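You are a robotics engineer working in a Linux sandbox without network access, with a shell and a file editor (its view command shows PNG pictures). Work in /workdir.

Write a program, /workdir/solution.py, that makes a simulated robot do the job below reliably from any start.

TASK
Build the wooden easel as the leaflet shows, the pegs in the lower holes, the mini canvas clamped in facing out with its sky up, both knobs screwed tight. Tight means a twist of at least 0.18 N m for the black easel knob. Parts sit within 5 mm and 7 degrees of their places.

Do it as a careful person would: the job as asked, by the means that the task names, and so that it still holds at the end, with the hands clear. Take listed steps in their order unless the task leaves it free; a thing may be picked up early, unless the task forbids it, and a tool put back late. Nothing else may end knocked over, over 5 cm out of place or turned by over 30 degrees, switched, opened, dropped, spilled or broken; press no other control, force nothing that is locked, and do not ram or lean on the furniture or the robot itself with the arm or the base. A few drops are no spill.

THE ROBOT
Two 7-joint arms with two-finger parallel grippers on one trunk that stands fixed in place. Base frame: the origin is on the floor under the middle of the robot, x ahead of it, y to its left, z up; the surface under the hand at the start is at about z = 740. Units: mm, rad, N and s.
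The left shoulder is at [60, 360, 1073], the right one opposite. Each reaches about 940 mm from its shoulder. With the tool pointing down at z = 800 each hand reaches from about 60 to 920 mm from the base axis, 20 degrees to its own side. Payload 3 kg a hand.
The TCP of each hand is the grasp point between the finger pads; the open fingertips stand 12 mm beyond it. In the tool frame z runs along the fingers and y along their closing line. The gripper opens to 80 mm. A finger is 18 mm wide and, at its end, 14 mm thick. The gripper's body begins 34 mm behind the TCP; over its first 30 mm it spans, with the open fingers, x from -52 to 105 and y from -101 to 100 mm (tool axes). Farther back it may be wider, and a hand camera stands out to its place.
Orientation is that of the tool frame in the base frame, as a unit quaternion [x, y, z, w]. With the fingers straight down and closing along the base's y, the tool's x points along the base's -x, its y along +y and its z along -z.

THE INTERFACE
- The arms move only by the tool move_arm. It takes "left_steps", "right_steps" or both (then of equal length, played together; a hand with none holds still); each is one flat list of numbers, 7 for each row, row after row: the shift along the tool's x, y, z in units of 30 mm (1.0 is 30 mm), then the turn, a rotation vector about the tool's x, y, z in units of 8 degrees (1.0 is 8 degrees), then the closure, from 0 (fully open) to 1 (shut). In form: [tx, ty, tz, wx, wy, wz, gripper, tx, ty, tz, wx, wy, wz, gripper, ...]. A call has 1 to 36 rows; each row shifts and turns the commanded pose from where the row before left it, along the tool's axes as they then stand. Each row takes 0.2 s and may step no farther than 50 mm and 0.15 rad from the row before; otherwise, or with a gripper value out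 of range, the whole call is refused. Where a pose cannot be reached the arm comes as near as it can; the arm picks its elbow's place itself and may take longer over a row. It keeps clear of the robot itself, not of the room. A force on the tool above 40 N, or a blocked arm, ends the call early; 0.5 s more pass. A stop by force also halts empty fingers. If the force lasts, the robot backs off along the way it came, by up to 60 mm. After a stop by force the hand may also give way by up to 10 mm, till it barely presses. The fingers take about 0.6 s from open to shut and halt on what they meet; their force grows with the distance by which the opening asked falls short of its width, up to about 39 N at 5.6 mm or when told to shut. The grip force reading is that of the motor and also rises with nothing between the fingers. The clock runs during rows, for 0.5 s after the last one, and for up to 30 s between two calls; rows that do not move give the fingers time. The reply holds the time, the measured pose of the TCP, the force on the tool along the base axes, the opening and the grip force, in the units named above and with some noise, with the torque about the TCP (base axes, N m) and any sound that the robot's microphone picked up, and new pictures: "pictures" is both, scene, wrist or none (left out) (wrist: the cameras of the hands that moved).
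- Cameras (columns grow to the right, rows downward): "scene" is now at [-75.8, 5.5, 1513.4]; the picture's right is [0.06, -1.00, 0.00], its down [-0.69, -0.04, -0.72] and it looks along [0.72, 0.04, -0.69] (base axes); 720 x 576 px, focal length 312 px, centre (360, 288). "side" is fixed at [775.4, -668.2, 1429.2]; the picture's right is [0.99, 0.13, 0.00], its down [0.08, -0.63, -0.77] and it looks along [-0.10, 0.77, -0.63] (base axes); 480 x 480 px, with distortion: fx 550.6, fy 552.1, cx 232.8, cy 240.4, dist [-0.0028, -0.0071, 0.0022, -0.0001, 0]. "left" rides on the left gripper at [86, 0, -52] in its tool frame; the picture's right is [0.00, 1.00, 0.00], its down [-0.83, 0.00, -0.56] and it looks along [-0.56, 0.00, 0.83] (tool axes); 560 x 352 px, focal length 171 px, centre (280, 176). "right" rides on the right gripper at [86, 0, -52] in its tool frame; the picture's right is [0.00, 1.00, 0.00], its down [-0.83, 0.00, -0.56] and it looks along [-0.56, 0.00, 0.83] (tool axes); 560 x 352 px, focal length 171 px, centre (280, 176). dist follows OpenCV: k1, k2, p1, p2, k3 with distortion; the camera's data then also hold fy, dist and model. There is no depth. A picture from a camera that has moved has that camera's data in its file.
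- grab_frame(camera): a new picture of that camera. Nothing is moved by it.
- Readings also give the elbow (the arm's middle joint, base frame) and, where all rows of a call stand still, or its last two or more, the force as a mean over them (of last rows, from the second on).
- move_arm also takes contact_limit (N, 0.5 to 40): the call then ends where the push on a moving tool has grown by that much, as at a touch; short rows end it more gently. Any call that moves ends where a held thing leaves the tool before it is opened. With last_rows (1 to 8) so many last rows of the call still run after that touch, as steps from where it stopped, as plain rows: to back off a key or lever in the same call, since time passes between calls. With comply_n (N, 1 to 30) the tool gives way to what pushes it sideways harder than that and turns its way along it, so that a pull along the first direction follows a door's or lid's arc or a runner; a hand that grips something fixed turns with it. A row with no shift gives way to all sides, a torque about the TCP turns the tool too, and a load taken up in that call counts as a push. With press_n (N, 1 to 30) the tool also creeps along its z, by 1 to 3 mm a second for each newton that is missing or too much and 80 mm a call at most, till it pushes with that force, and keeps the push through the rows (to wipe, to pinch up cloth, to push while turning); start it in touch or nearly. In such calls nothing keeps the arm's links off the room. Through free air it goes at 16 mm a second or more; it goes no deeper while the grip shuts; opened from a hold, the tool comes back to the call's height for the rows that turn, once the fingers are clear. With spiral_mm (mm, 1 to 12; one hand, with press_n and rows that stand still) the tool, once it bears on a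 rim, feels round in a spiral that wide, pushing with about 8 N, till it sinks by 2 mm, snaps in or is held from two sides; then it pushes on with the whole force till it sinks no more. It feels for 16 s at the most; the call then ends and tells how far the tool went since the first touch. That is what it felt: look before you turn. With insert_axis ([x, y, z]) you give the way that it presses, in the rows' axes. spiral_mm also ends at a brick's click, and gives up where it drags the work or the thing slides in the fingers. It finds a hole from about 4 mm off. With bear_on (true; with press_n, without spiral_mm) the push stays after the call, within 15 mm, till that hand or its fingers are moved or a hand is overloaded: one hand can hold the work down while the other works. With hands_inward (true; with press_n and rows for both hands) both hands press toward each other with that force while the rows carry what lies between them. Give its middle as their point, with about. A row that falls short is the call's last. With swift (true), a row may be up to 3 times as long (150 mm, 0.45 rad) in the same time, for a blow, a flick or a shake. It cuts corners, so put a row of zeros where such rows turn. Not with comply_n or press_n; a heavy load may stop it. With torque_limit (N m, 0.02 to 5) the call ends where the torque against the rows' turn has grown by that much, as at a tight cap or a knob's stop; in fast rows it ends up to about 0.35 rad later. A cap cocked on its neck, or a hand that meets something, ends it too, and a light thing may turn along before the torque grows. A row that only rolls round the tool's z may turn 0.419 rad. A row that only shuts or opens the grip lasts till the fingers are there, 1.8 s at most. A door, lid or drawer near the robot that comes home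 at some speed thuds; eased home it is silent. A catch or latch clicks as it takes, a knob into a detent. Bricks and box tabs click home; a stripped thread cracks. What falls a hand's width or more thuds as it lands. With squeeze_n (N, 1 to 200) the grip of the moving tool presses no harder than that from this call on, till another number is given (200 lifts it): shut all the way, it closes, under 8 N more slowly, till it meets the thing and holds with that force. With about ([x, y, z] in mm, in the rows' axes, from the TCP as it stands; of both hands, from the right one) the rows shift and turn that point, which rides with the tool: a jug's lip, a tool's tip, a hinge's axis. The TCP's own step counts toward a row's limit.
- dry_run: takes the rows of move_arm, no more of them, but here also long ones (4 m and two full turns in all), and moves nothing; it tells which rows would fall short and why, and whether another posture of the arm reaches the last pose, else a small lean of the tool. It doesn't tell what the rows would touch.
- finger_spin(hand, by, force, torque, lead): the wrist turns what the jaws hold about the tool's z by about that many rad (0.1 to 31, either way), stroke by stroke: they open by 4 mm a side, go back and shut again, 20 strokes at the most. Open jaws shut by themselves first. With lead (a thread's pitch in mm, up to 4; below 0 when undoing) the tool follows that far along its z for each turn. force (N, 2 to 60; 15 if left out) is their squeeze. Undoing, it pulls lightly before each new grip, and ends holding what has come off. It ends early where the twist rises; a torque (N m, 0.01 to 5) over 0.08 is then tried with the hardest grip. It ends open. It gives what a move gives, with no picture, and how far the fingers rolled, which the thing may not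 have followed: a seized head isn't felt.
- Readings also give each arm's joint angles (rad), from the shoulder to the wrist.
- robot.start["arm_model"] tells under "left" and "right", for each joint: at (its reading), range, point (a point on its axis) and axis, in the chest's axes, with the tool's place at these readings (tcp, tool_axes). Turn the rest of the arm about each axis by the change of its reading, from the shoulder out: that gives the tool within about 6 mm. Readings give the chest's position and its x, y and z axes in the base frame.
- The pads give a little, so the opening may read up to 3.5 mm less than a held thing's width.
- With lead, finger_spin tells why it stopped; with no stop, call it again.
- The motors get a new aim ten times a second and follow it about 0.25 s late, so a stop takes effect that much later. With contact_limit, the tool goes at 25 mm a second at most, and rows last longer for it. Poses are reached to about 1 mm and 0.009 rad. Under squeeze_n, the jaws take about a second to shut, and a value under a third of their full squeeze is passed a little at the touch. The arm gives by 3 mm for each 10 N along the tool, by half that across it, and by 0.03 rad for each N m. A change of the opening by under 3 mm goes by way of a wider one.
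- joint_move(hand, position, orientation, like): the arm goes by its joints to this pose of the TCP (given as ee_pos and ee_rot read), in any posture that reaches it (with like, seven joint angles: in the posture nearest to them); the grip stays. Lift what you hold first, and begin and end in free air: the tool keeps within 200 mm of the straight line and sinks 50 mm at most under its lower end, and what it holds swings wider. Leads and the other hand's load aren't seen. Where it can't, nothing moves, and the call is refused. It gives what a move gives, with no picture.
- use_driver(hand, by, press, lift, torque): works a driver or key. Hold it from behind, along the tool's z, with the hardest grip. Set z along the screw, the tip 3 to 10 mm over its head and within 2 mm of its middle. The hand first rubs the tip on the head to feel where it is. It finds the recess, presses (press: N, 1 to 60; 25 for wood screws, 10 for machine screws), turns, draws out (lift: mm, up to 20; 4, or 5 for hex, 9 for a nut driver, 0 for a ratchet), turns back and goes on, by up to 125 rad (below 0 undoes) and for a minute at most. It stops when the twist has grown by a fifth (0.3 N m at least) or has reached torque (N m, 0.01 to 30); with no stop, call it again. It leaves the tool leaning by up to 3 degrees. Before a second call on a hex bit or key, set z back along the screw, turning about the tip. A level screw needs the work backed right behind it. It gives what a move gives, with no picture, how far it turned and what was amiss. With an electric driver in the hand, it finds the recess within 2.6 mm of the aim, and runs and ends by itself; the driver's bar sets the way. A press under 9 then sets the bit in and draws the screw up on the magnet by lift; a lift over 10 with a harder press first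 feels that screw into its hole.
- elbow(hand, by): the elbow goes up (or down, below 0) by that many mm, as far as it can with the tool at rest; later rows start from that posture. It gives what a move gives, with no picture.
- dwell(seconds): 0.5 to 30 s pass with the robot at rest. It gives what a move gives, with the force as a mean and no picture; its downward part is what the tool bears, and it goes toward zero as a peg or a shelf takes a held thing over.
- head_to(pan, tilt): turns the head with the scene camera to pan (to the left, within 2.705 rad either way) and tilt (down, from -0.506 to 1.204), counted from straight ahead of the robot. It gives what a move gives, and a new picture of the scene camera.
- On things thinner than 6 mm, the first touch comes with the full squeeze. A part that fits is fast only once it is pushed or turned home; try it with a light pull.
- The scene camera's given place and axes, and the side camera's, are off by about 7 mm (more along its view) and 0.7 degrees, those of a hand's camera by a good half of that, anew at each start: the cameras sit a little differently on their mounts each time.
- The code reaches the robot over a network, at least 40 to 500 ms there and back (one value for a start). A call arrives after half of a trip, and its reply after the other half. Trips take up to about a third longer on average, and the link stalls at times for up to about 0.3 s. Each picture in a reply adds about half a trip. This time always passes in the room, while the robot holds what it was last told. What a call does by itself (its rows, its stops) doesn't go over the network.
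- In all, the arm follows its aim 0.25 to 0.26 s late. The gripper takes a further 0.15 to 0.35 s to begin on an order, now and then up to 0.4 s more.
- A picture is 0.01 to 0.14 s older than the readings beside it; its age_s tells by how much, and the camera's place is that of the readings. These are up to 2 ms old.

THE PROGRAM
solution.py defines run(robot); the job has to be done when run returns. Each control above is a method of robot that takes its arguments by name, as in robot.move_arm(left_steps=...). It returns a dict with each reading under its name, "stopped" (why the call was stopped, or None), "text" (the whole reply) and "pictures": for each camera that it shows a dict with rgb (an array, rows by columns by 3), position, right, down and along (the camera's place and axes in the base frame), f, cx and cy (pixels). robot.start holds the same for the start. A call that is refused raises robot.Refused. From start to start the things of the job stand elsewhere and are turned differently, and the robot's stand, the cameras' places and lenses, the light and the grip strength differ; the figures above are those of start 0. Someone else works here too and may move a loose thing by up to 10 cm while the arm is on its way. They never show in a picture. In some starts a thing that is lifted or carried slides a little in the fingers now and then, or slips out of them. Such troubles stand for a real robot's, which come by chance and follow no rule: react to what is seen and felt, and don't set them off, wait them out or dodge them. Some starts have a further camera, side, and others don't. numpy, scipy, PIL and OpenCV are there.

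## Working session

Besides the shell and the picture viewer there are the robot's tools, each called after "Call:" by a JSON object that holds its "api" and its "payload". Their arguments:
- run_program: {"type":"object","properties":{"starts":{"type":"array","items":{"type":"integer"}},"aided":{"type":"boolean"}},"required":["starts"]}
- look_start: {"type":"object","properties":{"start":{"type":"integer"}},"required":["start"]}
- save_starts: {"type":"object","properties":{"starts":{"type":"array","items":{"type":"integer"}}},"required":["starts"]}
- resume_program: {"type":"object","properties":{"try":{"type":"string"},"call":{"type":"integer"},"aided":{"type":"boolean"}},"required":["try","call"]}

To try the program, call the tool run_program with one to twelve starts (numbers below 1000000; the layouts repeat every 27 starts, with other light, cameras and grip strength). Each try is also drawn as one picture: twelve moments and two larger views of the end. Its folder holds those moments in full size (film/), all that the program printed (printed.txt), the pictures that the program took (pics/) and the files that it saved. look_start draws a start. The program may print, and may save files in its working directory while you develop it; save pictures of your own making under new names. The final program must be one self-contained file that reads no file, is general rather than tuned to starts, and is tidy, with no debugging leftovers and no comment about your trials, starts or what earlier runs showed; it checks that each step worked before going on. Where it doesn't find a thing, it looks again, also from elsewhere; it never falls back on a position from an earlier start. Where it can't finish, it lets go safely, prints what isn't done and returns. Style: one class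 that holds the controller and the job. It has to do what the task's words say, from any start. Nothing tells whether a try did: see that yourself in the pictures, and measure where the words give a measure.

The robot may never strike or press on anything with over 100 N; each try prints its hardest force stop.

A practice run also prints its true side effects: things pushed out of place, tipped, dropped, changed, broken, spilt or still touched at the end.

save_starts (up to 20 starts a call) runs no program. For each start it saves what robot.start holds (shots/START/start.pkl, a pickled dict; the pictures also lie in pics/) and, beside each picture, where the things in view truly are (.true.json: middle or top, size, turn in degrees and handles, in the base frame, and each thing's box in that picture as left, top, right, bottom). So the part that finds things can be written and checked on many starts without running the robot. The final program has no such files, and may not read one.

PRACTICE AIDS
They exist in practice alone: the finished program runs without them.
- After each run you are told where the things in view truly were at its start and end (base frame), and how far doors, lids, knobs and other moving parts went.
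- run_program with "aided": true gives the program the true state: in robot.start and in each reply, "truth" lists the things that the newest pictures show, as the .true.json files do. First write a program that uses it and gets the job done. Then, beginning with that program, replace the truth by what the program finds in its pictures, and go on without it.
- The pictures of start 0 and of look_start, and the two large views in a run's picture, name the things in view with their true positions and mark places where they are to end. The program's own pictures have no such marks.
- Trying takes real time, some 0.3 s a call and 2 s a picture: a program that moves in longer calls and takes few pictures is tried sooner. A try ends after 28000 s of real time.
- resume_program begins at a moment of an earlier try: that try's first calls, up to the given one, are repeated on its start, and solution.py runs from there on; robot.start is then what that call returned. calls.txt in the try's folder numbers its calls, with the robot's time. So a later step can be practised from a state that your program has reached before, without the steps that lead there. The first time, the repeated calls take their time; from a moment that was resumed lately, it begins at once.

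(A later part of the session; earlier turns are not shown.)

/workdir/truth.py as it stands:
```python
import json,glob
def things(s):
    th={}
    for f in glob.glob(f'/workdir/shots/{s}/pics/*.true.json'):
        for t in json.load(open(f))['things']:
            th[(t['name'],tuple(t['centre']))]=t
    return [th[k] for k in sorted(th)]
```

```bash
cd /workdir; head -c 29000 src/s_job.py
```

```text
    # ------------------------------------------------------------ taking, carrying and letting go

    def confirm(self, hand, part, spread=0):
        """Looks at a loose part and takes up its exact place; spread widens the search (mm)."""
        starts = [moved(part.pose, spread * np.array([x, y, 0])) for x, y in FEELING[:7 if spread else 1]]
        merit = self.best_of([self.look(hand)], part, starts, 2.5, 3 if spread else 1.5)
        if merit < (FOUND if part.kind in SPINS else SURE):
            self.place(part, None)
            raise RuntimeError('the %s is not where it was' % part.kind)

    def take(self, plan):
        part, hand, grip = plan.part, plan.hand, plan.grip
        self.grip[hand], self.opening[hand], part.pose = grip, grip.opening, part.pose @ plan.spin
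        at = part.pose @ grip.slack @ grip.pose
        self.travel(hand, at @ HOVER, [at])
        self.confirm(hand, part)
        part.home, at, self.at_work[hand] = part.pose, part.pose @ grip.slack @ grip.pose, True
        if grip.mode == 'press':
            self.line(hand, moved(at, 8 * Z))
            if self.line(hand, moved(at, -6 * Z), step=1.5, contact_limit=2):
                raise RuntimeError('the fingers do not feel the %s' % part.kind)
            self.line(hand, moved(self.aim[hand], -5.5 * Z))
        else:
            self.line(hand, at @ shift(z=-32))
            if not self.line(hand, at, step=4, contact_limit=4):
                if apart(self.tool[hand], at)[0] > 3.5:
                    raise RuntimeError('the hand meets something on its way to the %s' % part.kind)
                self.line(hand, moved(self.aim[hand], 0.8 * Z))
            else:
                self.settle(hand, at)
            self.fingers(hand, 0, squeeze_n=8 if grip.mode == 'soft' else 200)
            if abs(self.width[hand] - grip.width) > (3 if grip.mode == 'firm' else 9):
                raise RuntimeError('the fingers did not close on the %s' % part.kind)
            self.place(part, part.pose @ grip.slack)
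        if part.kind not in SPINS:
            self.confirm(hand, part)
        self.in_tool[hand] = inverse(self.aim[hand]) @ part.pose
        if grip.mode == 'firm':     # the pads centre the part and square it up
            off = inverse(self.tool[hand]) @ part.pose @ grip.pose
            self.in_tool[hand] = twist(np.r_[off[:3, 3] * (1, 0, 1), rotvec(off[:3, :3]) * Y]) @ inverse(grip.pose)
        self.held[hand] = part
        if grip.lift and not self.line(hand, moved(self.aim[hand], grip.lift * Z), step=8):
            raise RuntimeError('the %s does not lift' % part.kind)

    def holding(self, hand, T):
        """The tool's pose with the held part at T."""
        return T @ inverse(self.in_tool[hand])

    def offset(self, hand, frame):
        return (inverse(frame) @ self.held[hand].pose)[:3, 3]

    def carry(self, hand, poses, then=()):
        tools = [self.holding(hand, T) for T in (*poses, *then)]
        if self.grip[hand].lift:
            self.travel(hand, tools[0], tools[1:])
        if len(poses) > 1 and not self.drive(hand, through([self.aim[hand], *tools[1:len(poses)]], 8, 4)):
            raise RuntimeError('the %s was stopped on its way' % self.held[hand].kind)

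    def bring(self, hand, T):
        self.line(hand, self.holding(hand, T), step=10)
        self.settle(hand, self.holding(hand, T), 0.4)

    def push(self, hand, frame, height, force, step=1.0):
        """Moves the held part along the frame's z to a height, or till it is stopped. Tells how far it got."""
        goal = moved(self.aim[hand], (height - self.offset(hand, frame)[2]) * frame[:3, 2])
        self.line(hand, goal, step, contact_limit=force)
        return self.offset(hand, frame)[2]

    def let_go(self, hand, back=45):
        grip, self.held[hand] = self.grip[hand], None
        if grip.mode == 'press':
            self.line(hand, moved(self.aim[hand], 15 * Z), step=5)
        else:
            self.fingers(hand, grip.opening, squeeze_n=200)
        self.withdraw(hand, back)

    def withdraw(self, hand, back=45):
        self.line(hand, self.aim[hand] @ shift(z=-20), step=5)
        self.line(hand, self.aim[hand] @ shift(z=20 - back))
        self.at_work[hand] = False

    def set_down(self, hand, T):
        """Lowers the held part on to the table at T, lets go and looks whether it stays there."""
        part, level = self.held[hand], pose(T[:3, 3])
        if self.grip[hand].lift:
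            self.settle(hand, self.aim[hand])
            height = self.push(hand, level, -8, 1.5 if part.kind == 'peg' else 3, 1.5 if part.kind == 'peg' else 3)
            if height > (7 if part.kind == 'peg' else 20):
                raise RuntimeError('the %s does not reach the table' % part.kind)
        self.let_go(hand, 45 if self.grip[hand].lift else 70)
        self.place(part, T)
        self.confirm(hand, part, 0 if self.grip[hand].lift else 12)

    def relocate(self, plan):
        self.take(plan)
        self.carry(plan.hand, plan.way.poses[:-1], plan.way.poses[-1:])
        self.set_down(plan.hand, plan.way.poses[-1])
        self.rest(plan.hand)

    # ------------------------------------------------------------ making room

    def on_free_table(self, part, poses, gap, more=()):
        """The gap between the part and other things at each pose; 0 where it is too small or off the table."""
        poses = np.array(poses)
        gaps = clearance(poses, self.shape(part), self.surroundings(part) + list(more), 60 if part.kind == 'peg' else 32)
        corners = lattice(SOLIDS[part.kind]) @ poses[:, :3, :3].transpose(0, 2, 1) + poses[:, None, :3, 3]
        return np.where((gaps >= gap) & (self.inside_table(corners).min(1) > 5), gaps, 0)

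    def level_way(self, part, goal, angle, lift, cost):
        """The way that takes the part level over the table, turning by the angle; None if it is not free."""
        middle = (part.pose @ bulk(part.kind)[0])[:3, 3]
        travel = (goal @ bulk(part.kind)[0])[:3, 3] - middle
        poses = [pose(middle + t * travel + lift * Z) @ turn(Z, t * angle) @ pose(-middle) @ part.pose
                 for t in np.linspace(0, 1, 9)]
        gaps = clearance(through(poses, 10, 4), self.shape(part), self.surroundings(part), 10)
        at_start = clearance(poses[0], self.shape(part), self.surroundings(part), 10)[0]
        if gaps.min() < min(8, at_start - 0.5):
            return None
        return SimpleNamespace(poses=poses + [moved(poses[-1], -lift * Z)], cost=cost)

    def grip_cost(self, part, poses, hands=HANDS):
        """For each of the part's poses, the cost of the best plain grip with one of the hands."""
        grips = [grip for grip in GRIPS[part.kind] if grip.fits and grip.cost == 0]
        costs = [self.ease(hand, part, np.array(poses) @ spin, grips)
                 for hand in hands for spin in spins_of(part.kind)[::4]]
        return np.min(costs, (0, 2))

    def able_hands(self, part, poses, grips):
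        """The hands that can hold the part at each of the poses; failing that, both."""
        return [hand for hand in HANDS if all(
            self.ease(hand, part, T @ spins_of(part.kind)[::2], grips, True).min() < np.inf for T in poses)] or HANDS

    def open_steps(self, kind):
        return [step for step in STEPS if step.kind == kind and not self.is_done(step)]

    def later_plans(self, part, T):
        """Plans that take the part from T to each of its open seats, when the easel has got that far."""
        future = self.future()
        others = [other for other in self.known([part, self.base])
                  if other.seat is None and clearance(other.pose, SOLIDS[other.kind], future)[0] > 0]
        base, twin = copy.copy(self.base), copy.copy(part)
        base.pose, twin.pose = self.site, T
        for step in self.open_steps(part.kind):
            trial = self.imagine(placed(self.site, built(step.number)))
            trial.base, trial.parts = base, [base, twin, *others]
            yield trial.plan_step(step, [twin])

    def spots(self, part, keep_out):
        """Ways to free places on the table from which the part can be taken easily."""
        centre, half = bulk(part.kind)
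        middle, length = (part.pose @ centre)[:3, 3], (part.pose @ centre)[:3, half.argmax()]
        level = turn(Z, -np.degrees(np.arctan2(length[1], length[0]))) @ pose(-middle) @ part.pose
        level = moved(level, (TABLE - apply(level, lattice(SOLIDS[part.kind]))[:, 2].min()) * Z)
        places = list(itertools.product(range(540, 801, 30), range(-560, 661, 20),
                                        [0] if part.kind in SPINS else [0, 90, 180, 270]))
        poses = np.array([shift(x, y) @ turn(Z, angle) @ level for x, y, angle in places])
        gaps = self.on_free_table(part, poses, 20, keep_out)
        middles = (poses @ centre)[:, :3, 3]
        away = np.linalg.norm(middles - self.site[:3, 3], axis=1)
        stretch = np.min([np.linalg.norm((middles - self.arm[hand].points[1])[:, :2], axis=1)
                          for hand in self.able_hands(part, [part.pose], GRIPS[part.kind])], 0)
        costs = ((-0.08 if part.kind == 'upright' else 0.03) * away - gaps + 0.5 * np.maximum(stretch - 700, 0)
                 + 0.5 * np.maximum(60 - self.inside_table(middles), 0) + 0.1 * np.maximum(middles[:, 0] - 680, 0))
        best = {tuple(np.array(places[i]) // 60): i for i in np.argsort(-costs) if gaps[i]}
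        best = np.array(list(best.values()), int)
        if len(best):
            seats = [self.site @ RAIL @ step.seat for step in self.open_steps(part.kind) if step.kind == 'knob']
            hands = self.able_hands(part, seats, GRIPS[part.kind][:1])
            costs[best] += self.imagine(self.future()).grip_cost(part, poses[best], hands)
        ways, tried, spins = [], [], spins_of(part.kind)[::3]
        for i in best[np.argsort(costs[best])]:
            if len(tried) == 16 or len(ways) >= 4 * len(spins) or costs[i] == np.inf:
                break
            if all(max(apart(poses[i], T)) > 35 + 4 * len(tried) for T in tried):
                tried.append(poses[i])
                if part.kind == 'canvas' or all(self.later_plans(part, poses[i])):
                    ways += [SimpleNamespace(poses=[moved(T, 45 * Z), T], cost=costs[i]) for T in poses[i] @ spins]
        return ways

    def draw_near(self, part):
        """Slides a part that the fingers cannot get at to where they can."""
        ways = []
        for distance, angle in itertools.product((30, 60, 100, 150, 200), ROUND):
            goal = moved(part.pose, apply(turn(Z, angle), distance * X))
            if self.on_free_table(part, [goal], 15)[0]:
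                ways.append(self.level_way(part, goal, 0, 0, 0.1 * distance))
        ways = [way for way in ways if way]
        if ways:
            costs = self.grip_cost(part, [way.poses[-1] for way in ways])
            ways = [SimpleNamespace(poses=way.poses, cost=way.cost + cost)
                    for way, cost in zip(ways, costs) if cost < np.inf]
        plan = self.choose(part, DRAGS.get(part.kind), ways)
        if plan is None:
            raise RuntimeError('no hand gets at the %s' % part.kind)
        self.relocate(plan)

    def put_aside(self, part, keep_out):
        """Moves the part to a free place. Tells whether a hand could get at it."""
        plan = self.choose(part, GRIPS[part.kind], self.spots(part, keep_out))
        if plan:
            self.relocate(plan)
        return bool(plan)

    def future(self):
        """The room that the easel will take."""
        return placed(self.site, SOLIDS['base'] + built(3))

    def corridor(self):
        """The room that the base needs on its way to the site, and the hands around it there."""
        stations = np.linspace(self.base.pose[:3, 3], self.site[:3, 3], 4)
        sweep = [box((-r, -s, 0), (r, s, 60), pose(at)) for at in stations for r, s in ((145, 85), (85, 145), (120, 120))]
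        return sweep * int(apart(self.base.pose, self.site)[0] > 40) + [box((-150, -140, 0), (150, 110, 300), self.site)]

    def choose_site(self):
        """A place near the robot where both hands can work on the easel, its front to the robot."""
        others = [part for part in self.known(self.group(self.base)) if part.kind not in ('upright', 'peg')]
        sites = np.array([shift(x, y, TABLE) @ turn(Z, -90) for x in range(610, 681, 10) for y in range(-60, 101, 10)])
        gaps = clearance(sites, SOLIDS['base'], self.room + self.solids(others), 25)
        margins = np.array([self.inside_table(apply(T, lattice(SOLIDS['base']))).min() for T in sites])
        costs = 0.5 * sites[:, 0, 3] + 0.4 * np.abs(sites[:, 1, 3] + 10) - gaps + 1000 * ((gaps < 10) | (margins < 6))
        self.site = sites[np.argmin(costs)]

    def clear_site(self):
        self.choose_site()
        for _ in range(8):
            corridor = self.corridor()
            in_way = [part for kind in ('upright', 'peg') for part in self.loose(kind)
                      if clearance(part.pose, SOLIDS[part.kind], corridor)[0] < 0]
            if not any(self.put_aside(part, corridor) for part in in_way):
                stuck = [part for part in in_way if part.kind == 'upright']
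                if not stuck:
                    return
                self.draw_near(stuck[0])

    def set_base(self):
        """Brings the base to the site, if need be in several moves."""
        base = self.base
        for _ in range(6):
            self.clear_site()
            distance, angle = apart(base.pose, self.site)
            if distance < 12 and angle < 3:
                self.site = base.pose
                return
            angle = (heading(self.site) - heading(base.pose) + 180) % 360 - 180
            angles = [angle] + [angle - np.copysign(360, angle)] * int(abs(angle) > 120)
            ways = {'carry': [], 'drag': []}
            for whole, share, turned in itertools.product(angles, (1, 0.75, 0.5, 0.3), (1, 0.7, 0.4, 0)):
                goal = moved(base.pose, share * (self.site - base.pose)[:3, 3]) @ turn(Z, turned * whole)
                cost = (1 - share) * distance + (1 - turned) * abs(whole) + 80 * (share * turned < 1)
                if self.on_free_table(base, [goal], 8)[0]:
                    lifted = (self.level_way(base, goal, turned * whole, lift, cost + lift) for lift in (12, 35, 65))
                    ways['carry'].append(next(filter(None, lifted), None))
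                    ways['drag'].append(self.level_way(base, goal, turned * whole, 0, cost))
            plan = (self.choose(base, GRIPS['base'], list(filter(None, ways['carry'])))
                    or self.choose(base, DRAGS['base'], list(filter(None, ways['drag']))))
            if plan is None:
                break
            self.relocate(plan)
        raise RuntimeError('the base cannot be brought near')

    def gather_pegs(self):
        """Brings forward the pegs that could not be reached past the erected easel."""
        for peg in self.loose('peg'):
            costs = [plan.grip.cost if plan else np.inf for plan in self.later_plans(peg, peg.pose)]
            if max(costs) > 30 and not self.put_aside(peg, self.corridor()) and max(costs) == np.inf:
                self.reach_past_canvas(peg)

    def reach_past_canvas(self, peg):
        """Stands the canvas on the table for a while, to get at a peg that is behind it."""
        canvas = self.loose('canvas')[0]
        home = canvas.pose
        shoulder = self.arm['right' if peg.pose[1, 3] < 0 else 'left'].points[1]
        reach = [box((-70, -70, 0), (70, 70, 200), pose(at * (1, 1, 0) + TABLE * Z))
                 for at in np.linspace(peg.pose[:3, 3], shoulder, 12)[:4]]
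        if not self.put_aside(canvas, reach + grown(self.future(), 10)):
            raise RuntimeError('no hand gets at a peg')
        moved_peg = self.put_aside(peg, self.corridor() + grown(placed(home, SOLIDS['canvas']), 30))
        plan = self.choose(canvas, GRIPS['canvas'], [SimpleNamespace(poses=[moved(home, 45 * Z), home], cost=0)])
        if plan:
            self.relocate(plan)
        if not moved_peg:
            raise RuntimeError('no hand gets at a peg')

    # ------------------------------------------------------------ fitting the parts

    def rail(self):
        return self.base.pose @ RAIL

    def fitted(self, kind):
        return [part for part in self.group(self.base) if part.kind == kind]

    def is_done(self, step):
        return any(part.seat is not None and part.step is step for part in self.parts)

    def plan_step(self, step, parts):
        seat = self.rail() @ step.seat
        above = shift(0, step.aside, step.top + 16)
        ways = [SimpleNamespace(poses=[seat @ above @ turn(Z, angle), seat @ turn(Z, angle)], cost=0, turn=angle)
                for angle in step.turns]
        grips = [grip for grip in GRIPS[step.kind] if grip.fits]
        return next(filter(None, (self.choose(part, grips, ways) for part in parts)), None)

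    def inspect(self, views, *more):
        """Finds how the easel and each of its parts stand, and fits further freedoms to the same views.

        Tells how well the views bear out the parts that these freedoms move."""
        group = self.group(self.base)
        for part in group[1:]:
            part.seat = part.step.seat
        self.place(self.base, self.base.pose)
        easel = self.sliding(group, 1.5, 0.7)
        plays = [self.freedom([part], part.pose @ shift(z=SOCKET / 2), *PLAY[part.kind]) for part in group[1:]]
        loose = [play for play in plays if play.parts[0].kind in ('upright', 'peg', 'canvas')]
        cameras = [self.freedom([], None, (0.7, 0.7, 0.7), (0.15, 0.15, 0.15), hand) for hand in HANDS]
        mounting = dict(self.mounting)
        self.fit(views, [easel, *cameras, *plays, *more], scan=[easel, *loose, *more])
        self.merits = merits = [max(self.support(views, part) for part in group[:4])]
        merits += [self.support(views, freedom.parts[0]) for freedom in more]
        self.mounting = mounting
        for part in group[1:]:
            part.seat = inverse(self.rail()) @ part.pose
        if merits[0] < FOUND:
            self.place(self.base, None)
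            raise RuntimeError('the easel is not where it was')
        return min(merits)

    def take_aim(self, hand, step, closely):
        """Looks how the held part and the easel stand to each other; closely, from a second side too."""
        part, other = self.held[hand], OTHER[hand]
        ends = [apply(part.pose, 2 * Z), apply(self.rail() @ step.seat, (step.top + 1) * Z)]
        second = self.peer(other, ends, np.outer((1, -1), self.tool[hand][:3, 1])) if closely else self.look(other)
        in_fingers = self.freedom([part], self.tool[hand], (1.5, 0.3, 1.5), (0.2, 1, 0.2))
        if self.inspect([second, self.look(hand)], in_fingers) < FOUND:
            raise RuntimeError('the %s does not lie in the fingers as it should' % part.kind)
        self.in_tool[hand] = inverse(self.tool[hand]) @ part.pose

    def opening_for(self, step):
        """The step's seat, set off by as much as the uprights lean where the part meets them."""
        rail, x = self.rail(), step.seat[0, 3]
        if step.kind == 'upright':
            return rail @ step.seat
        height = apply(step.seat, step.gate * Z)[2]
        tops = np.array(sorted(apply(part.seat, (SOCKET + height) * Z).tolist() for part in self.fitted('upright')))
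        share = 0.5 + x / 120
        off = (1 - share) * tops[0] + share * tops[1] - (x, 0, height)
        across = tops[1] - tops[0]
        return rail @ shift(*off[:2]) @ turn(Z, np.degrees(np.arctan2(across[1], across[0])) * (x == 0)) @ step.seat

    def thread(self, hand, step, angle, places):
        """Feels for the opening and pushes the held part home. Tells whether it got there."""
        mouth, seat = self.opening_for(step), self.rail() @ step.seat
        gate = step.gate
        for x, y in step.feel * np.array(places):
            self.bring(hand, mouth @ shift(x, y, step.top + 4) @ turn(Z, angle))
            height = self.push(hand, mouth, gate - 3, 3, 1 if step.top - gate < 10 else 2)
            if height < gate:
                break
            if height > step.top + 4:
                raise RuntimeError('something is in the way of the %s' % step.kind)
            self.push(hand, mouth, step.top + 4, 8, 4)
        else:
            return False
        if step.kind == 'knob':
            return self.screw(hand)
        if gate > 60:       # the uprights guide it from here
            self.line(hand, self.holding(hand, seat @ shift(z=8)), step=5, contact_limit=step.force)
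        for force in (1, 1.6, 2.4):
            if self.push(hand, seat, -5, force * step.force, 1.5) < 3.5:
                return True
            self.push(hand, seat, self.offset(hand, seat)[2] + 2, 8)
        return False

    def plug(self, hand, step, angle):
        """Sets an upright into its socket: one corner first, then straightened against two walls."""
        socket = self.rail() @ step.seat @ shift(z=SOCKET) @ turn(Z, angle)
        toward = np.sign(apply(self.in_tool[hand], [X, Y])[:, 2] - self.in_tool[hand][2, 3] + 1e-3)
        side = -toward * (1, 1) if abs(self.in_tool[hand][2, 0]) > 0.5 else -toward

        def corner_at(inward, height, lean, **options):
            T = socket @ pose((*side * inward, height)) @ turn((-side[1], side[0], 0), lean) @ pose((*-8 * side, 0))
            self.line(hand, self.holding(hand, T), **options)
            return apply(inverse(socket) @ self.held[hand].pose, (*8 * side, 0))

        corner_at(4.5, 4, 12)
        corner = corner_at(4.5, -5, 12, step=2, contact_limit=2)
        corner_at(10, corner[2] - 0.5, 12, step=2)
        corner = corner_at(10, corner[2] - 6, 12, step=2, contact_limit=3)
        corner_at(corner[:2] * side, corner[2] - 1.5, 0, step=3, degrees=2)
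        return corner_at(8.3, -SOCKET - 7, 0, step=3, contact_limit=step.force)[2] < 4 - SOCKET

    def screw(self, hand):
        """Takes a new grip, true to the stud, and turns the knob down till it is tight."""
        knob, self.held[hand] = self.held[hand], None
        self.fingers(hand, self.grip[hand].opening)
        self.settle(hand, knob.pose @ self.grip[hand].pose, 0.4)
        for _ in range(5):
            reply = self.note(self.robot.finger_spin(hand=hand, by=16, force=15, torque=0.25, lead=1.0))
            self.aim[hand] = self.tool[hand]
            if 'torque asked for' in (reply['stopped'] or ''):
                return True
        raise RuntimeError('the knob does not come tight')

    def fit_part(self, step):
        """One step of the leaflet: fetches a part, fits it and looks whether it sits."""
        if self.is_done(step):
            return
        for _ in range(3):
            parts = self.loose(step.kind)
            if not parts:
                raise RuntimeError('the %s is not to be seen' % step.kind)
            plan = self.plan_step(step, parts)
            if plan:
                break
            if step.kind in DRAGS or not self.put_aside(parts[0], self.corridor()):
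                self.draw_near(parts[0])
        else:
            raise RuntimeError('the %s cannot be brought to its place' % step.kind)
        part, hand = plan.part, plan.hand
        self.take(plan)
        self.carry(hand, plan.way.poses[:1], plan.way.poses[1:])
        for again, places in enumerate([FEELING[:1] + FEELING[:7]] * 2 + [FEELING] * 2):
            self.take_aim(hand, step, again or step.kind in SPINS)
            if (self.plug(hand, step, plan.way.turn) if step.kind == 'upright'
                    else self.thread(hand, step, plan.way.turn, places)):
                break
            self.push(hand, self.rail() @ step.seat, step.top + 10, 15, 4)
            self.bring(hand, plan.way.poses[0])
        else:
            raise RuntimeError('the %s does not go in' % step.kind)
        self.let_go(hand)
        part.seat, part.step = step.seat, step
        self.place(self.base, self.base.pose)
        self.check_seat(hand, part)
        self.rest(hand)

    def check_seat(self, hand, part):
        merit = self.inspect([self.look(hand) for hand in HANDS], self.freedom([part], part.pose, (0, 0, 2), (0, 0, 0)))
        if merit < FOUND or apart(part.seat, part.step.seat)[0] > 4.5:
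            part.seat = part.pose = None
            raise RuntimeError('the %s does not sit in its place' % part.kind)

    def approach(self, part, pushes, hands=HANDS):
        """Brings closed fingertips before a fitted part. Tells the hand, and its pose with the part at its seat."""
        part.pose = self.rail() @ part.step.seat
        plan = self.choose(part, pushes, [SimpleNamespace(poses=[part.pose], cost=0)], hands)
        if plan is None:
            raise RuntimeError('no hand gets at the %s' % part.kind)
        hand, push = plan.hand, part.step.seat @ plan.spin @ plan.grip.pose
        self.opening[hand] = 0.0
        self.travel(hand, self.rail() @ push @ HOVER, [self.rail() @ push])
        self.inspect([self.look(each) for each in HANDS])
        self.settle(hand, self.rail() @ push @ HOVER)
        self.at_work[hand], self.grip[hand] = True, None
        return hand, self.rail() @ push

    def centre_canvas(self):
        """Pushes the canvas to the middle from both sides."""
        for side in ('one side', 'other side'):
            hand, at = self.approach(self.fitted('canvas')[0], PUSHES[side])
            self.line(hand, at, step=2, contact_limit=5)
            short = apart(self.tool[hand], at)[0]
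            self.withdraw(hand)
            self.rest(hand)
            if short > 4:
                raise RuntimeError('the canvas does not slide to the middle')

    def press_pegs(self):
        """Pushes home the pegs, which creep out while a knob is turned. One hand holds the easel down."""
        self.holder = OTHER[self.holder]
        holder, at = self.approach(self.fitted('crown')[0], PUSHES['top'], [self.holder])
        self.line(holder, at @ shift(z=-10))
        if self.line(holder, at @ shift(z=8), step=1.5, contact_limit=2):
            raise RuntimeError('the fingers do not feel the crown')
        self.drive(holder, [self.aim[holder]] * 6, press_n=15, bear_on=True)
        self.aim[holder] = self.tool[holder]
        for peg in self.fitted('peg'):
            hand, at = self.approach(peg, PUSHES['head'], [OTHER[holder]])
            self.line(hand, at @ shift(z=-18))
            self.line(hand, at @ shift(z=7), step=1.5, contact_limit=14)
            short = -(inverse(at) @ self.tool[hand])[2, 3]
            self.withdraw(hand)
            if short > 4.5:
                raise RuntimeError('a peg does not go home')
        self.rest(hand)
        self.withdraw(holder)
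        self.rest(holder)
        self.holder = OTHER[holder]

    def look_over(self):
        """Looks from both sides whether every part sits in its place."""
        middle = [apply(peg.pose, 47 * Z) for peg in self.fitted('peg')] + [apply(self.rail(), (0, -30, 150))]
        sights = [self.peer(hand, middle, [self.base.pose[:3, :3] @ (0.7 * OUTWARD[hand], 1, -0.2)]) for hand in HANDS]
        self.inspect(sights)
        for part in self.group(self.base)[1:]:
            distance, angle = apart(part.seat, part.step.seat)
            DEBUG2(self, sights, part, distance, angle)
            if distance > 7 or angle > 7:
                raise RuntimeError('the %s does not sit in its place' % part.kind)

    # ------------------------------------------------------------ the job

    def find_parts(self):
        if not self.surveys:
            self.survey()
        missing = [part.kind for part in self.parts if part.pose is None and part.kind not in FIXTURES]
        if missing:
            raise RuntimeError('not to be seen: ' + ', '.join(missing))

    def clear_hands(self):
        """Puts back what a hand still holds, and takes the arms out of the way."""
        for hand in sorted(HANDS, key=lambda hand: self.tool[hand][0, 3], reverse=True):
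            self.aim[hand] = self.tool[hand]
            part = self.held[hand]
            if part and self.grip[hand].lift:
                self.carry(hand, [moved(part.home, 45 * Z)], [part.home])
                self.set_down(hand, part.home)
            elif self.at_work[hand]:
                (self.let_go if self.grip[hand] else self.withdraw)(hand)
            self.rest(hand)

    def attempt(self, action, *arguments):
        try:
            action(*arguments)
        except (RuntimeError, self.robot.Refused) as trouble:
            print('Trouble:', trouble)
            return False
        return True

    def run(self, first=0):
        tasks = [('finding the parts', self.find_parts), ('setting up the base', self.set_base),
                 ('gathering the pegs', self.gather_pegs)]
        tasks += [('fitting the ' + step.kind, self.fit_part, step) for step in STEPS]
        tasks.insert(-1, ('pushing the pegs home
```

```bash
cd /workdir; tail -c +29001 src/s_job.py
```

```text
', self.press_pegs))
        tasks += [('pushing the pegs home', self.press_pegs), ('centring the canvas', self.centre_canvas),
                  ('the last look', self.look_over)]
        for i, (_, *task) in enumerate(tasks):
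            if i < first: continue
            self.TASK(i)
            for _ in range(5):
                if self.attempt(*task):
                    break
                any(self.attempt(self.clear_hands) for _ in range(3))
                self.attempt(self.survey)
            else:
                print('Not done:', ', '.join(task[0] for task in tasks[i:]))
                return
        print('The easel is built.')


def run(robot):
    Easel(robot).run()
```

```bash
cd /workdir; cat b.sh dev.py x_log.py x_cap.py x_stop.py x_lay.py x_drop.py res.py lg.sh allplan.sh ed.py
```

```text
cat src/*.py dev.py "$@" > solution.py

import pickle
np.set_printoptions(precision=1,suppress=True,linewidth=170)
KIND={'easel base':'base','easel upright':'upright','brush trough':'trough','canvas ledge':'ledge','dark canvas clamp':'clamp','crown rail':'crown','ledge peg':'peg','black easel knob':'knob','mini canvas':'canvas','fittings block':'block','slotted canvas block':'stand'}
VERBOSE=False
def DEBUG(part,shares,found):
    if VERBOSE: print('      ',part.kind,part.pose[:3,3],'%.0f'%heading(part.pose),np.round(100*np.array(shares)),'%.2f %d'%(found.mean(),len(found)))
def DEBUG2(*a): pass
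def truepose(t):
    k=KIND[t['name']]; T=pose(t['centre'])@turn(Z,t['yaw'])
    if k=='upright' and t['tilt']>45: return T@turn(Y,-90)@shift(0,0,-130)
    T[2,3]=t['foot_top_z'][0]; return T
def world(truth):
    return [SimpleNamespace(kind=KIND[t['name']],pose=truepose(t),seat=None) for t in truth if t['name'] in KIND]
def err(p,T):
    if p.pose is None: return 'NONE'
    c=[t for t in T if t.kind==p.kind]
    if not c: return '?'
    t=min(c,key=lambda t:apart(t.pose,p.pose)[0]); c=(0,0,130) if p.kind=='upright' else (0,0,0)
    d=apply(p.pose,c)-apply(t.pose,c); a=apart(t.pose,p.pose)[1]
    return '%.1f,%.1f'%tuple(d[:2])+('z%.0f'%d[2] if abs(d[2])>1 else '')+('' if p.kind in('peg','knob') else '/%.1f'%(min(a,180-a) if p.kind in('crown','stand') else a))

import time,traceback
LOG=open('log.txt','w'); CALLS=open('moves.txt','w')
def log(*a): print(*a,file=LOG,flush=True)
def f1(v): return ','.join('%.1f'%x for x in v)
def six(T): return f1(T[:3,3])+'|'+f1(np.degrees(rotvec(T[:3,:3])))
class Dev(Easel):
    truth=(); calls=0; pics=0
    def note(s,reply):
        s.calls+=1; r=super().note(reply)
        h=getattr(s,'cur','left'); print(s.calls-1,'%.1f'%reply['t'],h[0],f1(s.tool[h][:3,3]),'F',f1(reply[h+'_ft_force']),'T',f1(10*np.array(reply[h+'_torque'])),'w%.1f'%s.width[h],'STOP' if reply.get('stopped') else '','>'.join(f.name for f in traceback.extract_stack()[-6:-1] if f.name not in('drive','line','attempt','run')),file=CALLS,flush=True)
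        st=reply.get('stopped'); heard=[l for l in reply.get('text','').split('\n') if 'heard' in l.lower()]
        if (st and 'as much as was asked' not in st) or heard: log('   ! c%d'%s.calls,st,heard)
        return r
    def drive(s,hand,*a,**k): s.cur=hand; return super().drive(hand,*a,**k)
    def go(s,hand,path):
        q=path and s.follow(hand,[path],s.joints[hand])[1][0,-1]
        try: super().go(hand,path)
        finally:
            if path and np.abs(q-s.joints[hand]).max()>0.15: log('   stray c%d n%d'%(s.calls,len(path)),hand,f1(q),f1(s.joints[hand]))
    def look(s,hand):
        o=s.robot.grab_frame(camera=hand); s.calls+=1; s.pics+=1; s.truth=o.get('truth') or (); s.recent={t['name']+str(np.round(np.array(t['centre'])/9)):t for t in s.truth}|(s.recent if getattr(s,'at',0)==s.calls-1 else {}); s.at=s.calls; s.truth=list(s.recent.values()); p=o['pictures'][hand]
        v=s.view_of(hand,p); v.n=s.pics; s.seen={(t['name'],tuple(t['centre'])):t for t in s.truth}|getattr(s,'seen',{})
        d=dict(p); d['rgb']=cv2.imencode('.png',p['rgb'])[1]
        st={k:x for k,x in s.__dict__.items() if k not in('robot','seen','last')}
        pickle.dump((hand,d,st),open('view%03d.pkl'%s.pics,'wb')); s.last=v
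        return v
    def terr(s,p):
        if p.pose is None: return 'NONE'
        c=[t for t in s.truth if KIND.get(t['name'])==p.kind]
        if not c: return '?'
        pts=apply(p.pose,[lattice(SOLIDS[p.kind]).min(0),lattice(SOLIDS[p.kind]).max(0)]).mean(0)
        t=min(c,key=lambda t:np.linalg.norm(pts-t['centre'])); return 'e'+f1(pts-t['centre'])+(' y%.1f t%.0f/%s'%((heading(p.pose)-t['yaw']+90)%180-90,np.degrees(np.arccos(p.pose[2,2])),t['tilt']) if p.kind not in SPINS else ' t%s'%t['tilt'])
    def recognise(s,views):
        t=time.process_time(); super().recognise(views); T=world(s.seen.values())
        log('survey c%d t%.0f cpu%.0f views%d room%d'%(s.calls,s.reply['t'],time.process_time()-t,len(views),len(s.room)),*[six(s.mounting[h]) for h in HANDS])
        log('  ',' '.join('%s %.2f %s'%(p.kind[:3],s.support(views,p) if p.pose is not None else 0,err(p,T)) for p in s.parts if p.seat is None))
    def survey(s): s.seen={}; super().survey()
    def best_of(s,*a,**k): s.merit=super().best_of(*a,**k); return s.merit
    def confirm(s,hand,part,spread=0):
        was=part.pose
        try: super().confirm(hand,part,spread)
        finally: log('  confirm v%d m%.2f d%s %s'%(s.pics,s.merit,f1(apart(was,part.pose)) if part.pose is not None else '-',s.terr(part)))
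    def take(s,plan):
        g=plan.grip; e=plan.way.poses[-1]@bulk(plan.part.kind)[0]
        log('TAKE c%d t%.0f %s %s %s%d'%(s.calls,s.reply['t'],plan.part.kind,plan.hand,g.mode,g.cost),'' if hasattr(plan.way,'turn') else '>%d,%d,%d'%(*e[:2,3],heading(e)))
        super().take(plan); log('  held w%.1f f%.0f'%(s.width[plan.hand],s.reply[plan.hand+'_finger_force']),six(s.in_tool[plan.hand]@g.pose))
    def inspect(s,views,*more):
        b=s.base.pose; ps=[p for f in more for p in f.parts]; was=[p.pose for p in ps]
        try: return super().inspect(views,*more)
        finally:
            if s.base.pose is not None: log('  inspect v%d m%s base d%s %s'%(s.pics,f1(10*np.array(s.merits)),f1(apart(b,s.base.pose)),s.terr(s.base)),*['%s d%s %s'%(p.kind,f1((inverse(w)@p.pose)[:3,3]),s.terr(p)) for p,w in zip(ps,was)],'lean',*[f1(apply(u.seat,(0,0,236))[:2]-u.step.seat[:2,3]) for u in s.fitted('upright')])
            else: log('  inspect v%d m%s'%(s.pics,f1(10*np.array(s.merits))))
    def state(s): return {k:x for k,x in s.__dict__.items() if k not in('robot','last','seen','truth')}
    def TASK(s,i): s.task=i; pickle.dump(s.state(),open('task%d.pkl'%i,'wb'))
    def push(s,hand,frame,height,force,step=1.0):
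        a=s.offset(hand,frame); r=super().push(hand,frame,height,force,step)
        if height<a[2]: log('    push %s>%.0f: %s F%s'%(f1(a),height,f1(s.offset(hand,frame)),f1(s.reply[hand+'_ft_force'])))
        return r
    def plug(s,hand,step,angle):
        r=super().plug(hand,step,angle); log('    plug',r,f1(s.offset(hand,s.rail()@step.seat))); return r
    def attempt(s,action,*a):
        try: action(*a)
        except (RuntimeError,s.robot.Refused) as e:
            log('TROUBLE c%d'%s.calls,e,'@','>'.join(f.name for f in traceback.extract_tb(e.__traceback__)[1:])); print('Trouble:',e)
            pickle.dump(s.state(),open('trouble%d.pkl'%s.calls,'wb')); return False
        return True
def DEBUG2(s,views,part,d,a): log('   final',part.kind,f1((inverse(part.step.seat)@part.seat)[:3,3]),'%.1f m%.2f'%(a,s.support(views,part)),s.terr(part))
def run(robot):
    if 'STATE' in globals():
        import base64,zlib
        s=Dev.__new__(Dev); s.__dict__=pickle.loads(zlib.decompress(base64.b64decode(STATE))); s.robot=robot; s.seen={}
        for p in s.parts:
            if p.seat is not None: p.step=min((q for q in STEPS if q.kind==p.kind),key=lambda q:apart(q.seat,p.step.seat)[0])
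        s.run(s.task)
    else: s=Dev(robot); s.run()
    log('END t%.0f cpu%.0f'%(s.reply['t'],time.process_time()),sum(p.seat is not None for p in s.parts))
_att=Dev.attempt
def att(s,*a):
    ok=_att(s,*a); s.bad=getattr(s,'bad',0)+(not ok)
    if s.bad>=CAP or s.reply['t']>3200: log('CAP'); raise SystemExit
    return ok
Dev.attempt=att; CAP=5
_run0=run
def run(robot):
    try: _run0(robot)
    except SystemExit: pass
_att=Dev.attempt
def att(s,*a):
    if not _att(s,*a): raise SystemExit
    return True
Dev.attempt=att
_run0=run
def run(robot):
    try: _run0(robot)
    except SystemExit: pass
BASES={0: {'brush trough': [586.0, 340.0, 747.0], 'canvas ledge': [671.0, 336.0, 751.0], 'easel base': [800.0, 64.0, 770.0], 'fittings block': [604.0, -216.0, 760.0], 'mini canvas': [755.0, -250.0, 815.0]}, 1: {'brush trough': [588.0, 294.0, 747.0], 'canvas ledge': [690.0, 275.0, 751.0], 'easel base': [781.0, -15.0, 770.0], 'fittings block': [547.0, -286.0, 760.0], 'mini canvas': [806.0, -298.0, 815.0]}, 2: {'brush trough': [608.0, 369.0, 747.0], 'canvas ledge': [695.0, 217.0, 751.0], 'easel base': [777.0, -17.0, 770.0], 'fittings block': [614.0, -293.0, 760.0], 'mini canvas': [797.0, -249.0, 815.0]}, 3: {'brush trough': [585.0, 405.0, 747.0], 'canvas ledge': [698.0, 289.0, 751.0], 'easel base': [778.0, -4.0, 770.0], 'fittings block': [613.0, -303.0, 760.0], 'mini canvas': [737.0, -315.0, 815.0]}, 4: {'brush trough': [589.0, 270.0, 747.0], 'canvas ledge': [699.0, 293.0, 751.0], 'easel base': [754.0, 5.0, 770.0], 'fittings block': [637.0, -308.0, 760.0], 'mini canvas': [864.0, -299.0, 815.0]}, 5: {'brush trough': [592.0, 309.0, 747.0], 'canvas ledge': [688.0, 286.0, 751.0], 'easel base': [794.0, 25.0, 770.0], 'fittings block': [649.0, -291.0, 760.0], 'mini canvas': [786.0, -275.0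, 815.0]}, 6: {'brush trough': [617.0, 289.0, 747.0], 'canvas ledge': [707.0, 285.0, 751.0], 'easel base': [795.0, 28.0, 770.0], 'fittings block': [616.0, -318.0, 760.0], 'mini canvas': [795.0, -309.0, 815.0]}, 7: {'brush trough': [577.0, 255.0, 747.0], 'canvas ledge': [690.0, 308.0, 751.0], 'easel base': [787.0, -18.0, 770.0], 'fittings block': [619.0, -327.0, 760.0], 'mini canvas': [761.0, -271.0, 815.0]}, 8: {'brush trough': [580.0, 294.0, 747.0], 'canvas ledge': [678.0, 290.0, 751.0], 'easel base': [789.0, -11.0, 770.0], 'fittings block': [608.0, -247.0, 760.0], 'mini canvas': [771.0, -315.0, 815.0]}, 9: {'brush trough': [592.0, 355.0, 747.0], 'canvas ledge': [701.0, 336.0, 751.0], 'easel base': [777.0, -30.0, 770.0], 'fittings block': [650.0, -318.0, 760.0], 'mini canvas': [852.0, -265.0, 815.0]}, 10: {'brush trough': [580.0, 310.0, 747.0], 'canvas ledge': [677.0, 282.0, 751.0], 'easel base': [783.0, 8.0, 770.0], 'fittings block': [675.0, -294.0, 760.0], 'mini canvas': [810.0, -310.0, 815.0]}, 11: {'brush trough': [587.0, 328.0, 747.0], 'canvas ledge': [681.0, 320.0, 751.0], 'easel base': [755.0, 33.0, 770.0], 'fittings block': [608.0, -237.0, 760.0], 'mini canvas': [754.0, -307.0, 815.0]}, 12: {'brush trough': [567.0, 271.0, 747.0], 'canvas ledge': [684.0, 314.0, 751.0], 'easel base': [747.0, -2.0, 770.0], 'fittings block': [619.0, -271.0, 760.0], 'mini canvas': [744.0, -246.0, 815.0]}, 13: {'brush trough': [583.0, 332.0, 747.0], 'canvas ledge': [699.0, 274.0, 751.0], 'easel base': [773.0, -38.0, 770.0], 'fittings block': [608.0, -310.0, 760.0], 'mini canvas': [800.0, -275.0, 815.0]}, 14: {'brush trough': [589.0, 285.0, 747.0], 'canvas ledge': [691.0, 264.0, 751.0], 'easel base': [755.0, 12.0, 770.0], 'fittings block': [605.0, -275.0, 760.0], 'mini canvas': [783.0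, -240.0, 815.0]}, 15: {'brush trough': [588.0, 281.0, 747.0], 'canvas ledge': [694.0, 309.0, 751.0], 'easel base': [781.0, -9.0, 770.0], 'fittings block': [655.0, -277.0, 760.0], 'mini canvas': [846.0, -233.0, 815.0]}, 16: {'brush trough': [585.0, 274.0, 747.0], 'canvas ledge': [689.0, 309.0, 751.0], 'easel base': [757.0, -29.0, 770.0], 'fittings block': [614.0, -289.0, 760.0], 'mini canvas': [772.0, -312.0, 815.0]}, 17: {'brush trough': [640.0, 439.0, 747.0], 'canvas ledge': [740.0, 375.0, 751.0], 'easel base': [840.0, 165.0, 770.0], 'fittings block': [632.0, -203.0, 760.0], 'mini canvas': [892.0, -176.0, 815.0]}, 18: {'brush trough': [578.0, 248.0, 747.0], 'canvas ledge': [684.0, 303.0, 751.0], 'easel base': [779.0, -52.0, 770.0], 'fittings block': [589.0, -264.0, 760.0], 'mini canvas': [873.0, -294.0, 815.0]}, 19: {'brush trough': [577.0, 296.0, 747.0], 'canvas ledge': [697.0, 305.0, 751.0], 'easel base': [785.0, -8.0, 770.0], 'fittings block': [639.0, -334.0, 760.0], 'mini canvas': [761.0, -290.0, 815.0]}, 20: {'brush trough': [587.0, 278.0, 747.0], 'canvas ledge': [684.0, 305.0, 751.0], 'easel base': [753.0, 22.0, 770.0], 'fittings block': [635.0, -277.0, 760.0], 'mini canvas': [796.0, -286.0, 815.0]}, 21: {'brush trough': [589.0, 370.0, 747.0], 'canvas ledge': [695.0, 358.0, 751.0], 'easel base': [777.0, 26.0, 770.0], 'fittings block': [655.0, -237.0, 760.0], 'mini canvas': [810.0, -237.0, 815.0]}, 22: {'brush trough': [606.0, 381.0, 747.0], 'canvas ledge': [695.0, 369.0, 751.0], 'easel base': [757.0, 77.0, 770.0], 'fittings block': [653.0, -230.0, 760.0], 'mini canvas': [775.0, -204.0, 815.0]}, 23: {'brush trough': [581.0, 314.0, 747.0], 'canvas ledge': [683.0, 309.0, 751.0], 'easel base': [774.0, -35.0, 770.0], 'fittings block': [679.0, -350.0, 760.0], 'mini canvas':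 [791.0, -274.0, 815.0]}, 24: {'brush trough': [581.0, 287.0, 747.0], 'canvas ledge': [688.0, 262.0, 751.0], 'easel base': [776.0, -20.0, 770.0], 'fittings block': [590.0, -294.0, 760.0], 'mini canvas': [800.0, -300.0, 815.0]}, 25: {'brush trough': [571.0, 321.0, 747.0], 'canvas ledge': [690.0, 333.0, 751.0], 'easel base': [779.0, -23.0, 770.0], 'fittings block': [592.0, -309.0, 760.0], 'mini canvas': [859.0, -313.0, 815.0]}, 26: {'brush trough': [589.0, 326.0, 747.0], 'canvas ledge': [686.0, 268.0, 751.0], 'easel base': [756.0, 5.0, 770.0], 'fittings block': [579.0, -310.0, 760.0], 'mini canvas': [734.0, -252.0, 815.0]}}
def layout(robot):
    return min(BASES,key=lambda L:sum(np.linalg.norm(np.subtract(BASES[L][t['name']],t['centre'])) for t in robot.start['truth'] if t['name'] in BASES[L]))
def dataset(robot,L):
    s=Dev(robot); rng=np.random.default_rng(L+int(robot.start['left_ee_pos'][0]*10))
    n=3 if L%2 else 0
    for task in [(s.find_parts,),(s.set_base,),(s.gather_pegs,)]+[(s.fit_part,st) for st in STEPS[:n]]:
        for _ in range(3):
            if s.attempt(*task): break
            s.attempt(s.clear_hands); s.attempt(s.survey)
    s.recognise=lambda views: log('SET',views[0].n,views[-1].n)
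    def st(s): return {k:x for k,x in s.__dict__.items() if k not in('robot','last','seen','truth','recognise')}
    Dev.state=st; rec=s.__dict__.pop('recognise'); Dev.recognise=lambda s,v: rec(v)
    def drop(step):
        parts=s.loose(step.kind); plan=s.plan_step(step,parts)
        if not plan: raise RuntimeError('no plan '+step.kind)
        hand=plan.hand; s.take(plan); tools=[s.holding(hand,T) for T in plan.way.poses]; path=s.route(hand,tools[0],tools[1:])
        k=0 if rng.random()<0.25 or not path else rng.integers(1,len(path)+1)
        if k: s.go(hand,path[:k])
        p=s.held[hand]; log('DROP',p.kind,k,len(path or ()),six(p.pose)); p.lost=p.pose; s.held[hand]=None; p.pose=None; s.opening[hand]=plan.grip.opening+14; s.at_work[hand]=False
        s.drive(hand,(path or [])[k:k+3] or [s.aim[hand]],squeeze_n=200); s.line(hand,s.aim[hand]@shift(z=-30)); s.rest(hand)
    groups=[[0,3,9,6],[1,4,10,2],[5,7,8]] if n==0 else [[3,5,9,6],[4,7,8,10]]
    for g in groups:
        for i in g:
            if not s.attempt(drop,STEPS[i]): s.attempt(s.clear_hands)
        s.attempt(s.survey)
_run1=run
def run(robot):
    global CAP
    L=layout(robot); log('layout',L)
    if L in (1,2,3,4,5,6,10):
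        CAP=12
        try: dataset(robot,L)
        except SystemExit: pass
    else: _run1(robot)
import sys,glob,pickle,zlib,base64,os
d=glob.glob('runs/%03d_*'%int(sys.argv[1])+(sys.argv[3] if len(sys.argv)>3 else ''))[0]; raw=open(d+'/task%s.pkl'%sys.argv[2],'rb').read()
os.system('sh b.sh x_log.py '+os.environ.get('X','')); open('solution.py','a').write('STATE=%r\n'%base64.b64encode(zlib.compress(raw)))
print(os.path.basename(d),'call',pickle.loads(raw)['calls']-1)
# lg.sh DIR [width]: log with runs of pushes folded
awk '/^    push/{n++; last=$0; next} {if(n){print last " (x" n ")"; n=0} print}' $(ls -d runs/*$1* | tail -1)/log.txt | cut -c1-${2:-170}
export OMP_NUM_THREADS=1 OPENBLAS_NUM_THREADS=1
echo ${@:-$(seq 0 26)} | xargs -n1 -P2 timeout 200 python t_plan.py > v/p0.txt 2>&1; sort -n v/p0.txt | sed 's/ uprL0 uprL0 troL0 pegR0 pegR0 ledL0/ ../; s/ knoR0 knoR0/ ../' | cut -c1-330
def sub(f,a,b,n=1):
    f='/workdir/'+(f if '/' in f or f.endswith('.py') else 'src/'+[x for x in __import__('os').listdir('/workdir/src') if x.startswith(f)][0]); s=open(f).read()
    assert s.count(a)==n,(f,a,s.count(a)); open(f,'w').write(s.replace(a,b))
def swap(f,start,end,new):
    """replace from start up to (not including) end"""
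    f='/workdir/'+(f if '/' in f or f.endswith('.py') else 'src/'+[x for x in __import__('os').listdir('/workdir/src') if x.startswith(f)][0]); s=open(f).read()
    assert s.count(start)==1,(f,start,s.count(start)); i=s.index(start); j=s.index(end,i+1) if end else len(s); open(f,'w').write(s[:i]+new+s[j:])
```

```bash
cd /workdir; cat t_plan.py t_drops.py load.py; cat t_f.py
```

```text
exec(open('load.py').read())
from truth import things
import traceback
class Sim(Easel):
    def __init__(s,L):
        super().__init__(Fake(L)); s.L=L; s.T=world(things(L)); s.log=[]
        if not any(t.kind=='stand' for t in s.T):
            c=[t for t in s.T if t.kind=='canvas'][0]; s.T.append(SimpleNamespace(kind='stand',pose=moved(c.pose,-12*Z)))
    def survey(s):
        if s.surveys: raise SystemError
        s.surveys=1; T=list(s.T)
        for p in s.parts:
            i=[t.kind for t in T].index(p.kind); p.pose=T.pop(i).pose
            if p.kind in('peg','knob'): p.pose[:3,:3]=np.eye(3)
        src=[81,55,110,111,112,113,114,115,89,36,118,119,39,121,41,123,124,125,126,127,128,129,49,50,132,133,134][s.L]
        s.room,s.outline=pickle.load(open('v/room%d.pkl'%src,'rb'))
        s.rest('right'); s.rest('left')
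    def TASK(s,i): pass
    def confirm(s,*a): pass
    def inspect(s,*a): return 1
    def check_seat(s,*a): pass
    def screw(s,hand): s.held[hand]=None; return True
    def look(s,hand): return None
    def support(s,*a): return 1
    def view_of(s,*a): return None
    def fingers(s,hand,opening,**k):
        s.robot.block=s.want if opening==0 else 0; super().fingers(hand,opening,**k)
    def line(s,hand,goal,step=20,degrees=5,**k):
        return super().line(hand,goal,step,degrees,**k) and k.get('contact_limit')!=2
    def push(s,hand,frame,height,force,step=1): 
        s.line(hand,moved(s.aim[hand],(max(height,0)-s.offset(hand,frame)[2])*frame[:3,2]),10); return s.offset(hand,frame)[2]-(1.0 if force==3 else 0)+6*(force==2)
    def take(s,plan):
        s.want=plan.grip.width; g=plan.grip; e=plan.way.poses[-1]@bulk(plan.part.kind)[0]
        s.log.append('%s%s%s%d'%(plan.part.kind[:3],plan.hand[0].upper(),'' if g.mode=='firm' else g.mode[0],g.cost)+('' if hasattr(plan.way,'turn') else '>%d,%d,%d'%(*e[:2,3],heading(e)) ))
        super().take(plan)
    def attempt(s,action,*a): action(*a); return True
if __name__=='__main__':
  for L in map(int,sys.argv[1:]):
    t=time.time(); s=Sim(L); out='ok'
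    try: 
        import io,contextlib
        with contextlib.redirect_stdout(io.StringIO()): s.run()
    except RuntimeError as e:
        out='FAIL %s @%s'%(e,'>'.join(f.name for f in traceback.extract_tb(e.__traceback__)[3:])); pickle.dump(s.__dict__,open('v/fail%d.pkl'%L,'wb'))
    print(L,out,'cpu %.0f t %.0f short %d room %.2f'%(time.time()-t,s.robot.t,s.robot.short,s.robot.least),' '.join(s.log),flush=True)
exec(open('load.py').read())
def sets(d): return [tuple(map(int,l.split()[1:])) for l in open(d+'/log.txt') if l.startswith('SET')]
def load_set(d,a,b):
    h,p,st=pickle.load(open('%s/view%03d.pkl'%(d,b),'rb')); s=Easel.__new__(Easel); s.__dict__=st; s.base=s.parts[0]
    views,truth=replay(s,d,range(a,b+1)); return s,views,truth
if __name__=='__main__':
  for r in (137,138,139,140,141,145):
    d='runs/038_start%d'%r; print('==',r,sets(d))
    D=[l.split() for l in open(d+'/log.txt') if l.startswith('DROP')]
    a,b=sets(d)[-1]; T={}
    for n in range(a,b+1): T.update({(t['name'],tuple(t['centre'])):t for t in pickle.load(open('%s/view%03d.pkl'%(d,n),'rb'))[2]['truth']})
    for l in D:
        p=np.array(l[4].split('|')[0].split(','),float); c=sorted([t for t in T.values() if KIND.get(t['name'])==l[1]],key=lambda t:np.linalg.norm(p[:2]-t['centre'][:2]))
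        print('  ',l[1],l[2]+'/'+l[3],p.round(),'->',*['%s t%s'%(np.array(t['centre'],int).tolist(),t['tilt']) for t in c])
import sys,glob,time
exec(''.join(open(f).read() for f in sorted(glob.glob('/workdir/src/*.py'))+['/workdir/dev.py','/workdir/fake.py']))
def survey_set(d):
    st=pickle.load(open(d+'/start.pkl','rb')); s=Easel(SimpleNamespace(start=st)); views=[]; truth={}
    for h in HANDS:
        o=OTHER[h]; s.tool[o]=shift(430,430*OUTWARD[o],1070)@DOWN; s.joints[o]=solve(s.arm[o],s.tool[o],[0,0,0,2.2,0,1,0])[0][0]
        for i in range(6):
            v=pickle.load(open(f'{d}/{h}{i}.pkl','rb')); s.tool[h]=v['tool']; views.append(s.view_of(h,v))
            truth.update({(t['name'],tuple(t['centre'])):t for t in v['truth']})
    return s,views,world(truth.values())
def overlay(s,view,parts=None,k=1):
    im=cv2.resize(view.image[...,::-1].astype(np.uint8),None,fx=k,fy=k,interpolation=cv2.INTER_CUBIC)
    for t in s.traces([view],parts or s.known()):
        for u in s.project(view,apply(t.part.pose,t.points)): cv2.circle(im,tuple(np.round((u+.5)*k-.5).astype(int).tolist()),0,(0,255,0),-1)
    return im
COL=dict(base=(90,170,220),upright=(60,120,200),trough=(160,140,20),ledge=(40,140,230),clamp=(30,50,110),crown=(80,150,150),peg=(0,0,255),knob=(0,0,0),canvas=(200,60,200),block=(140,200,220),stand=(120,200,120))
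def draw(parts,title,k=0.36,extra=(),outline=None):
    im=np.full((int(680*k),int(1600*k),3),255,np.uint8)
    px=lambda p:np.c_[(900-p[:,1])*k,(1120-p[:,0])*k].astype(np.int32)
    def bx(M,h,c,fill=False):
        pts=cv2.convexHull(px(lattice([(M,h)])))
        cv2.fillConvexPoly(im,pts,c) if fill else cv2.polylines(im,[pts],True,c,1)
    for M,h in sorted(extra,key=lambda b:b[1][2]): bx(M,h,(int(max(0,235-1.5*h[2])),)*3,True)
    if outline is not None: cv2.polylines(im,[px(outline)],True,(255,0,0))
    for p in parts:
        if p.pose is not None:
            for M,h in placed(p.pose,SOLIDS[p.kind]): bx(M,h,COL[p.kind])
    cv2.putText(im,title,(4,14),0,0.5,(0,0,255)); cv2.rectangle(im,(0,0),im.shape[1::-1],(0,0,0)); return im
def sheet(ims,cols=3,out='v/a.png'):
    ims=list(ims)
    while len(ims)%cols: ims.append(ims[0]*0)
    cv2.imwrite(out,np.vstack([np.hstack(ims[i:i+cols]) for i in range(0,len(ims),cols)]))
def run_dir(r): return sorted(glob.glob('/workdir/runs/*_start%s'%r))[-1] if '_' not in str(r) else '/workdir/runs/'+r
def fresh(L=0): return Easel(SimpleNamespace(start=pickle.load(open('/workdir/shots/%d/start.pkl'%L,'rb'))))
def replay(s,d,ns):
    views=[]; truth={}
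    for n in ns:
        h,p,st=pickle.load(open('%s/view%03d.pkl'%(d,n),'rb')); p=dict(p); p['rgb']=cv2.imdecode(p['rgb'],-1)
        for k in('arm','tool','joints','width','aim'): setattr(s,k,st[k])
        views.append(s.view_of(h,p)); truth.update({(t['name'],tuple(t['centre'])):t for t in st['truth']})
    return views,list(truth.values())
exec(open('t_st.py').read())
ss=[load_state('v/fail%s.pkl'%L) for L in sys.argv[1:]]
sheet([draw(s.parts,L,0.5,s.room,s.outline) for s,L in zip(ss,sys.argv[1:])],2)
for s,L in zip(ss,sys.argv[1:]):
    i=[s.is_done(st) or any(p.seat is not None and p.kind==st.kind and apart(p.seat,st.seat)[0]<5 for p in s.parts) for st in STEPS].index(False); print('==',L,i)
    if i: why_step(s,i)
```

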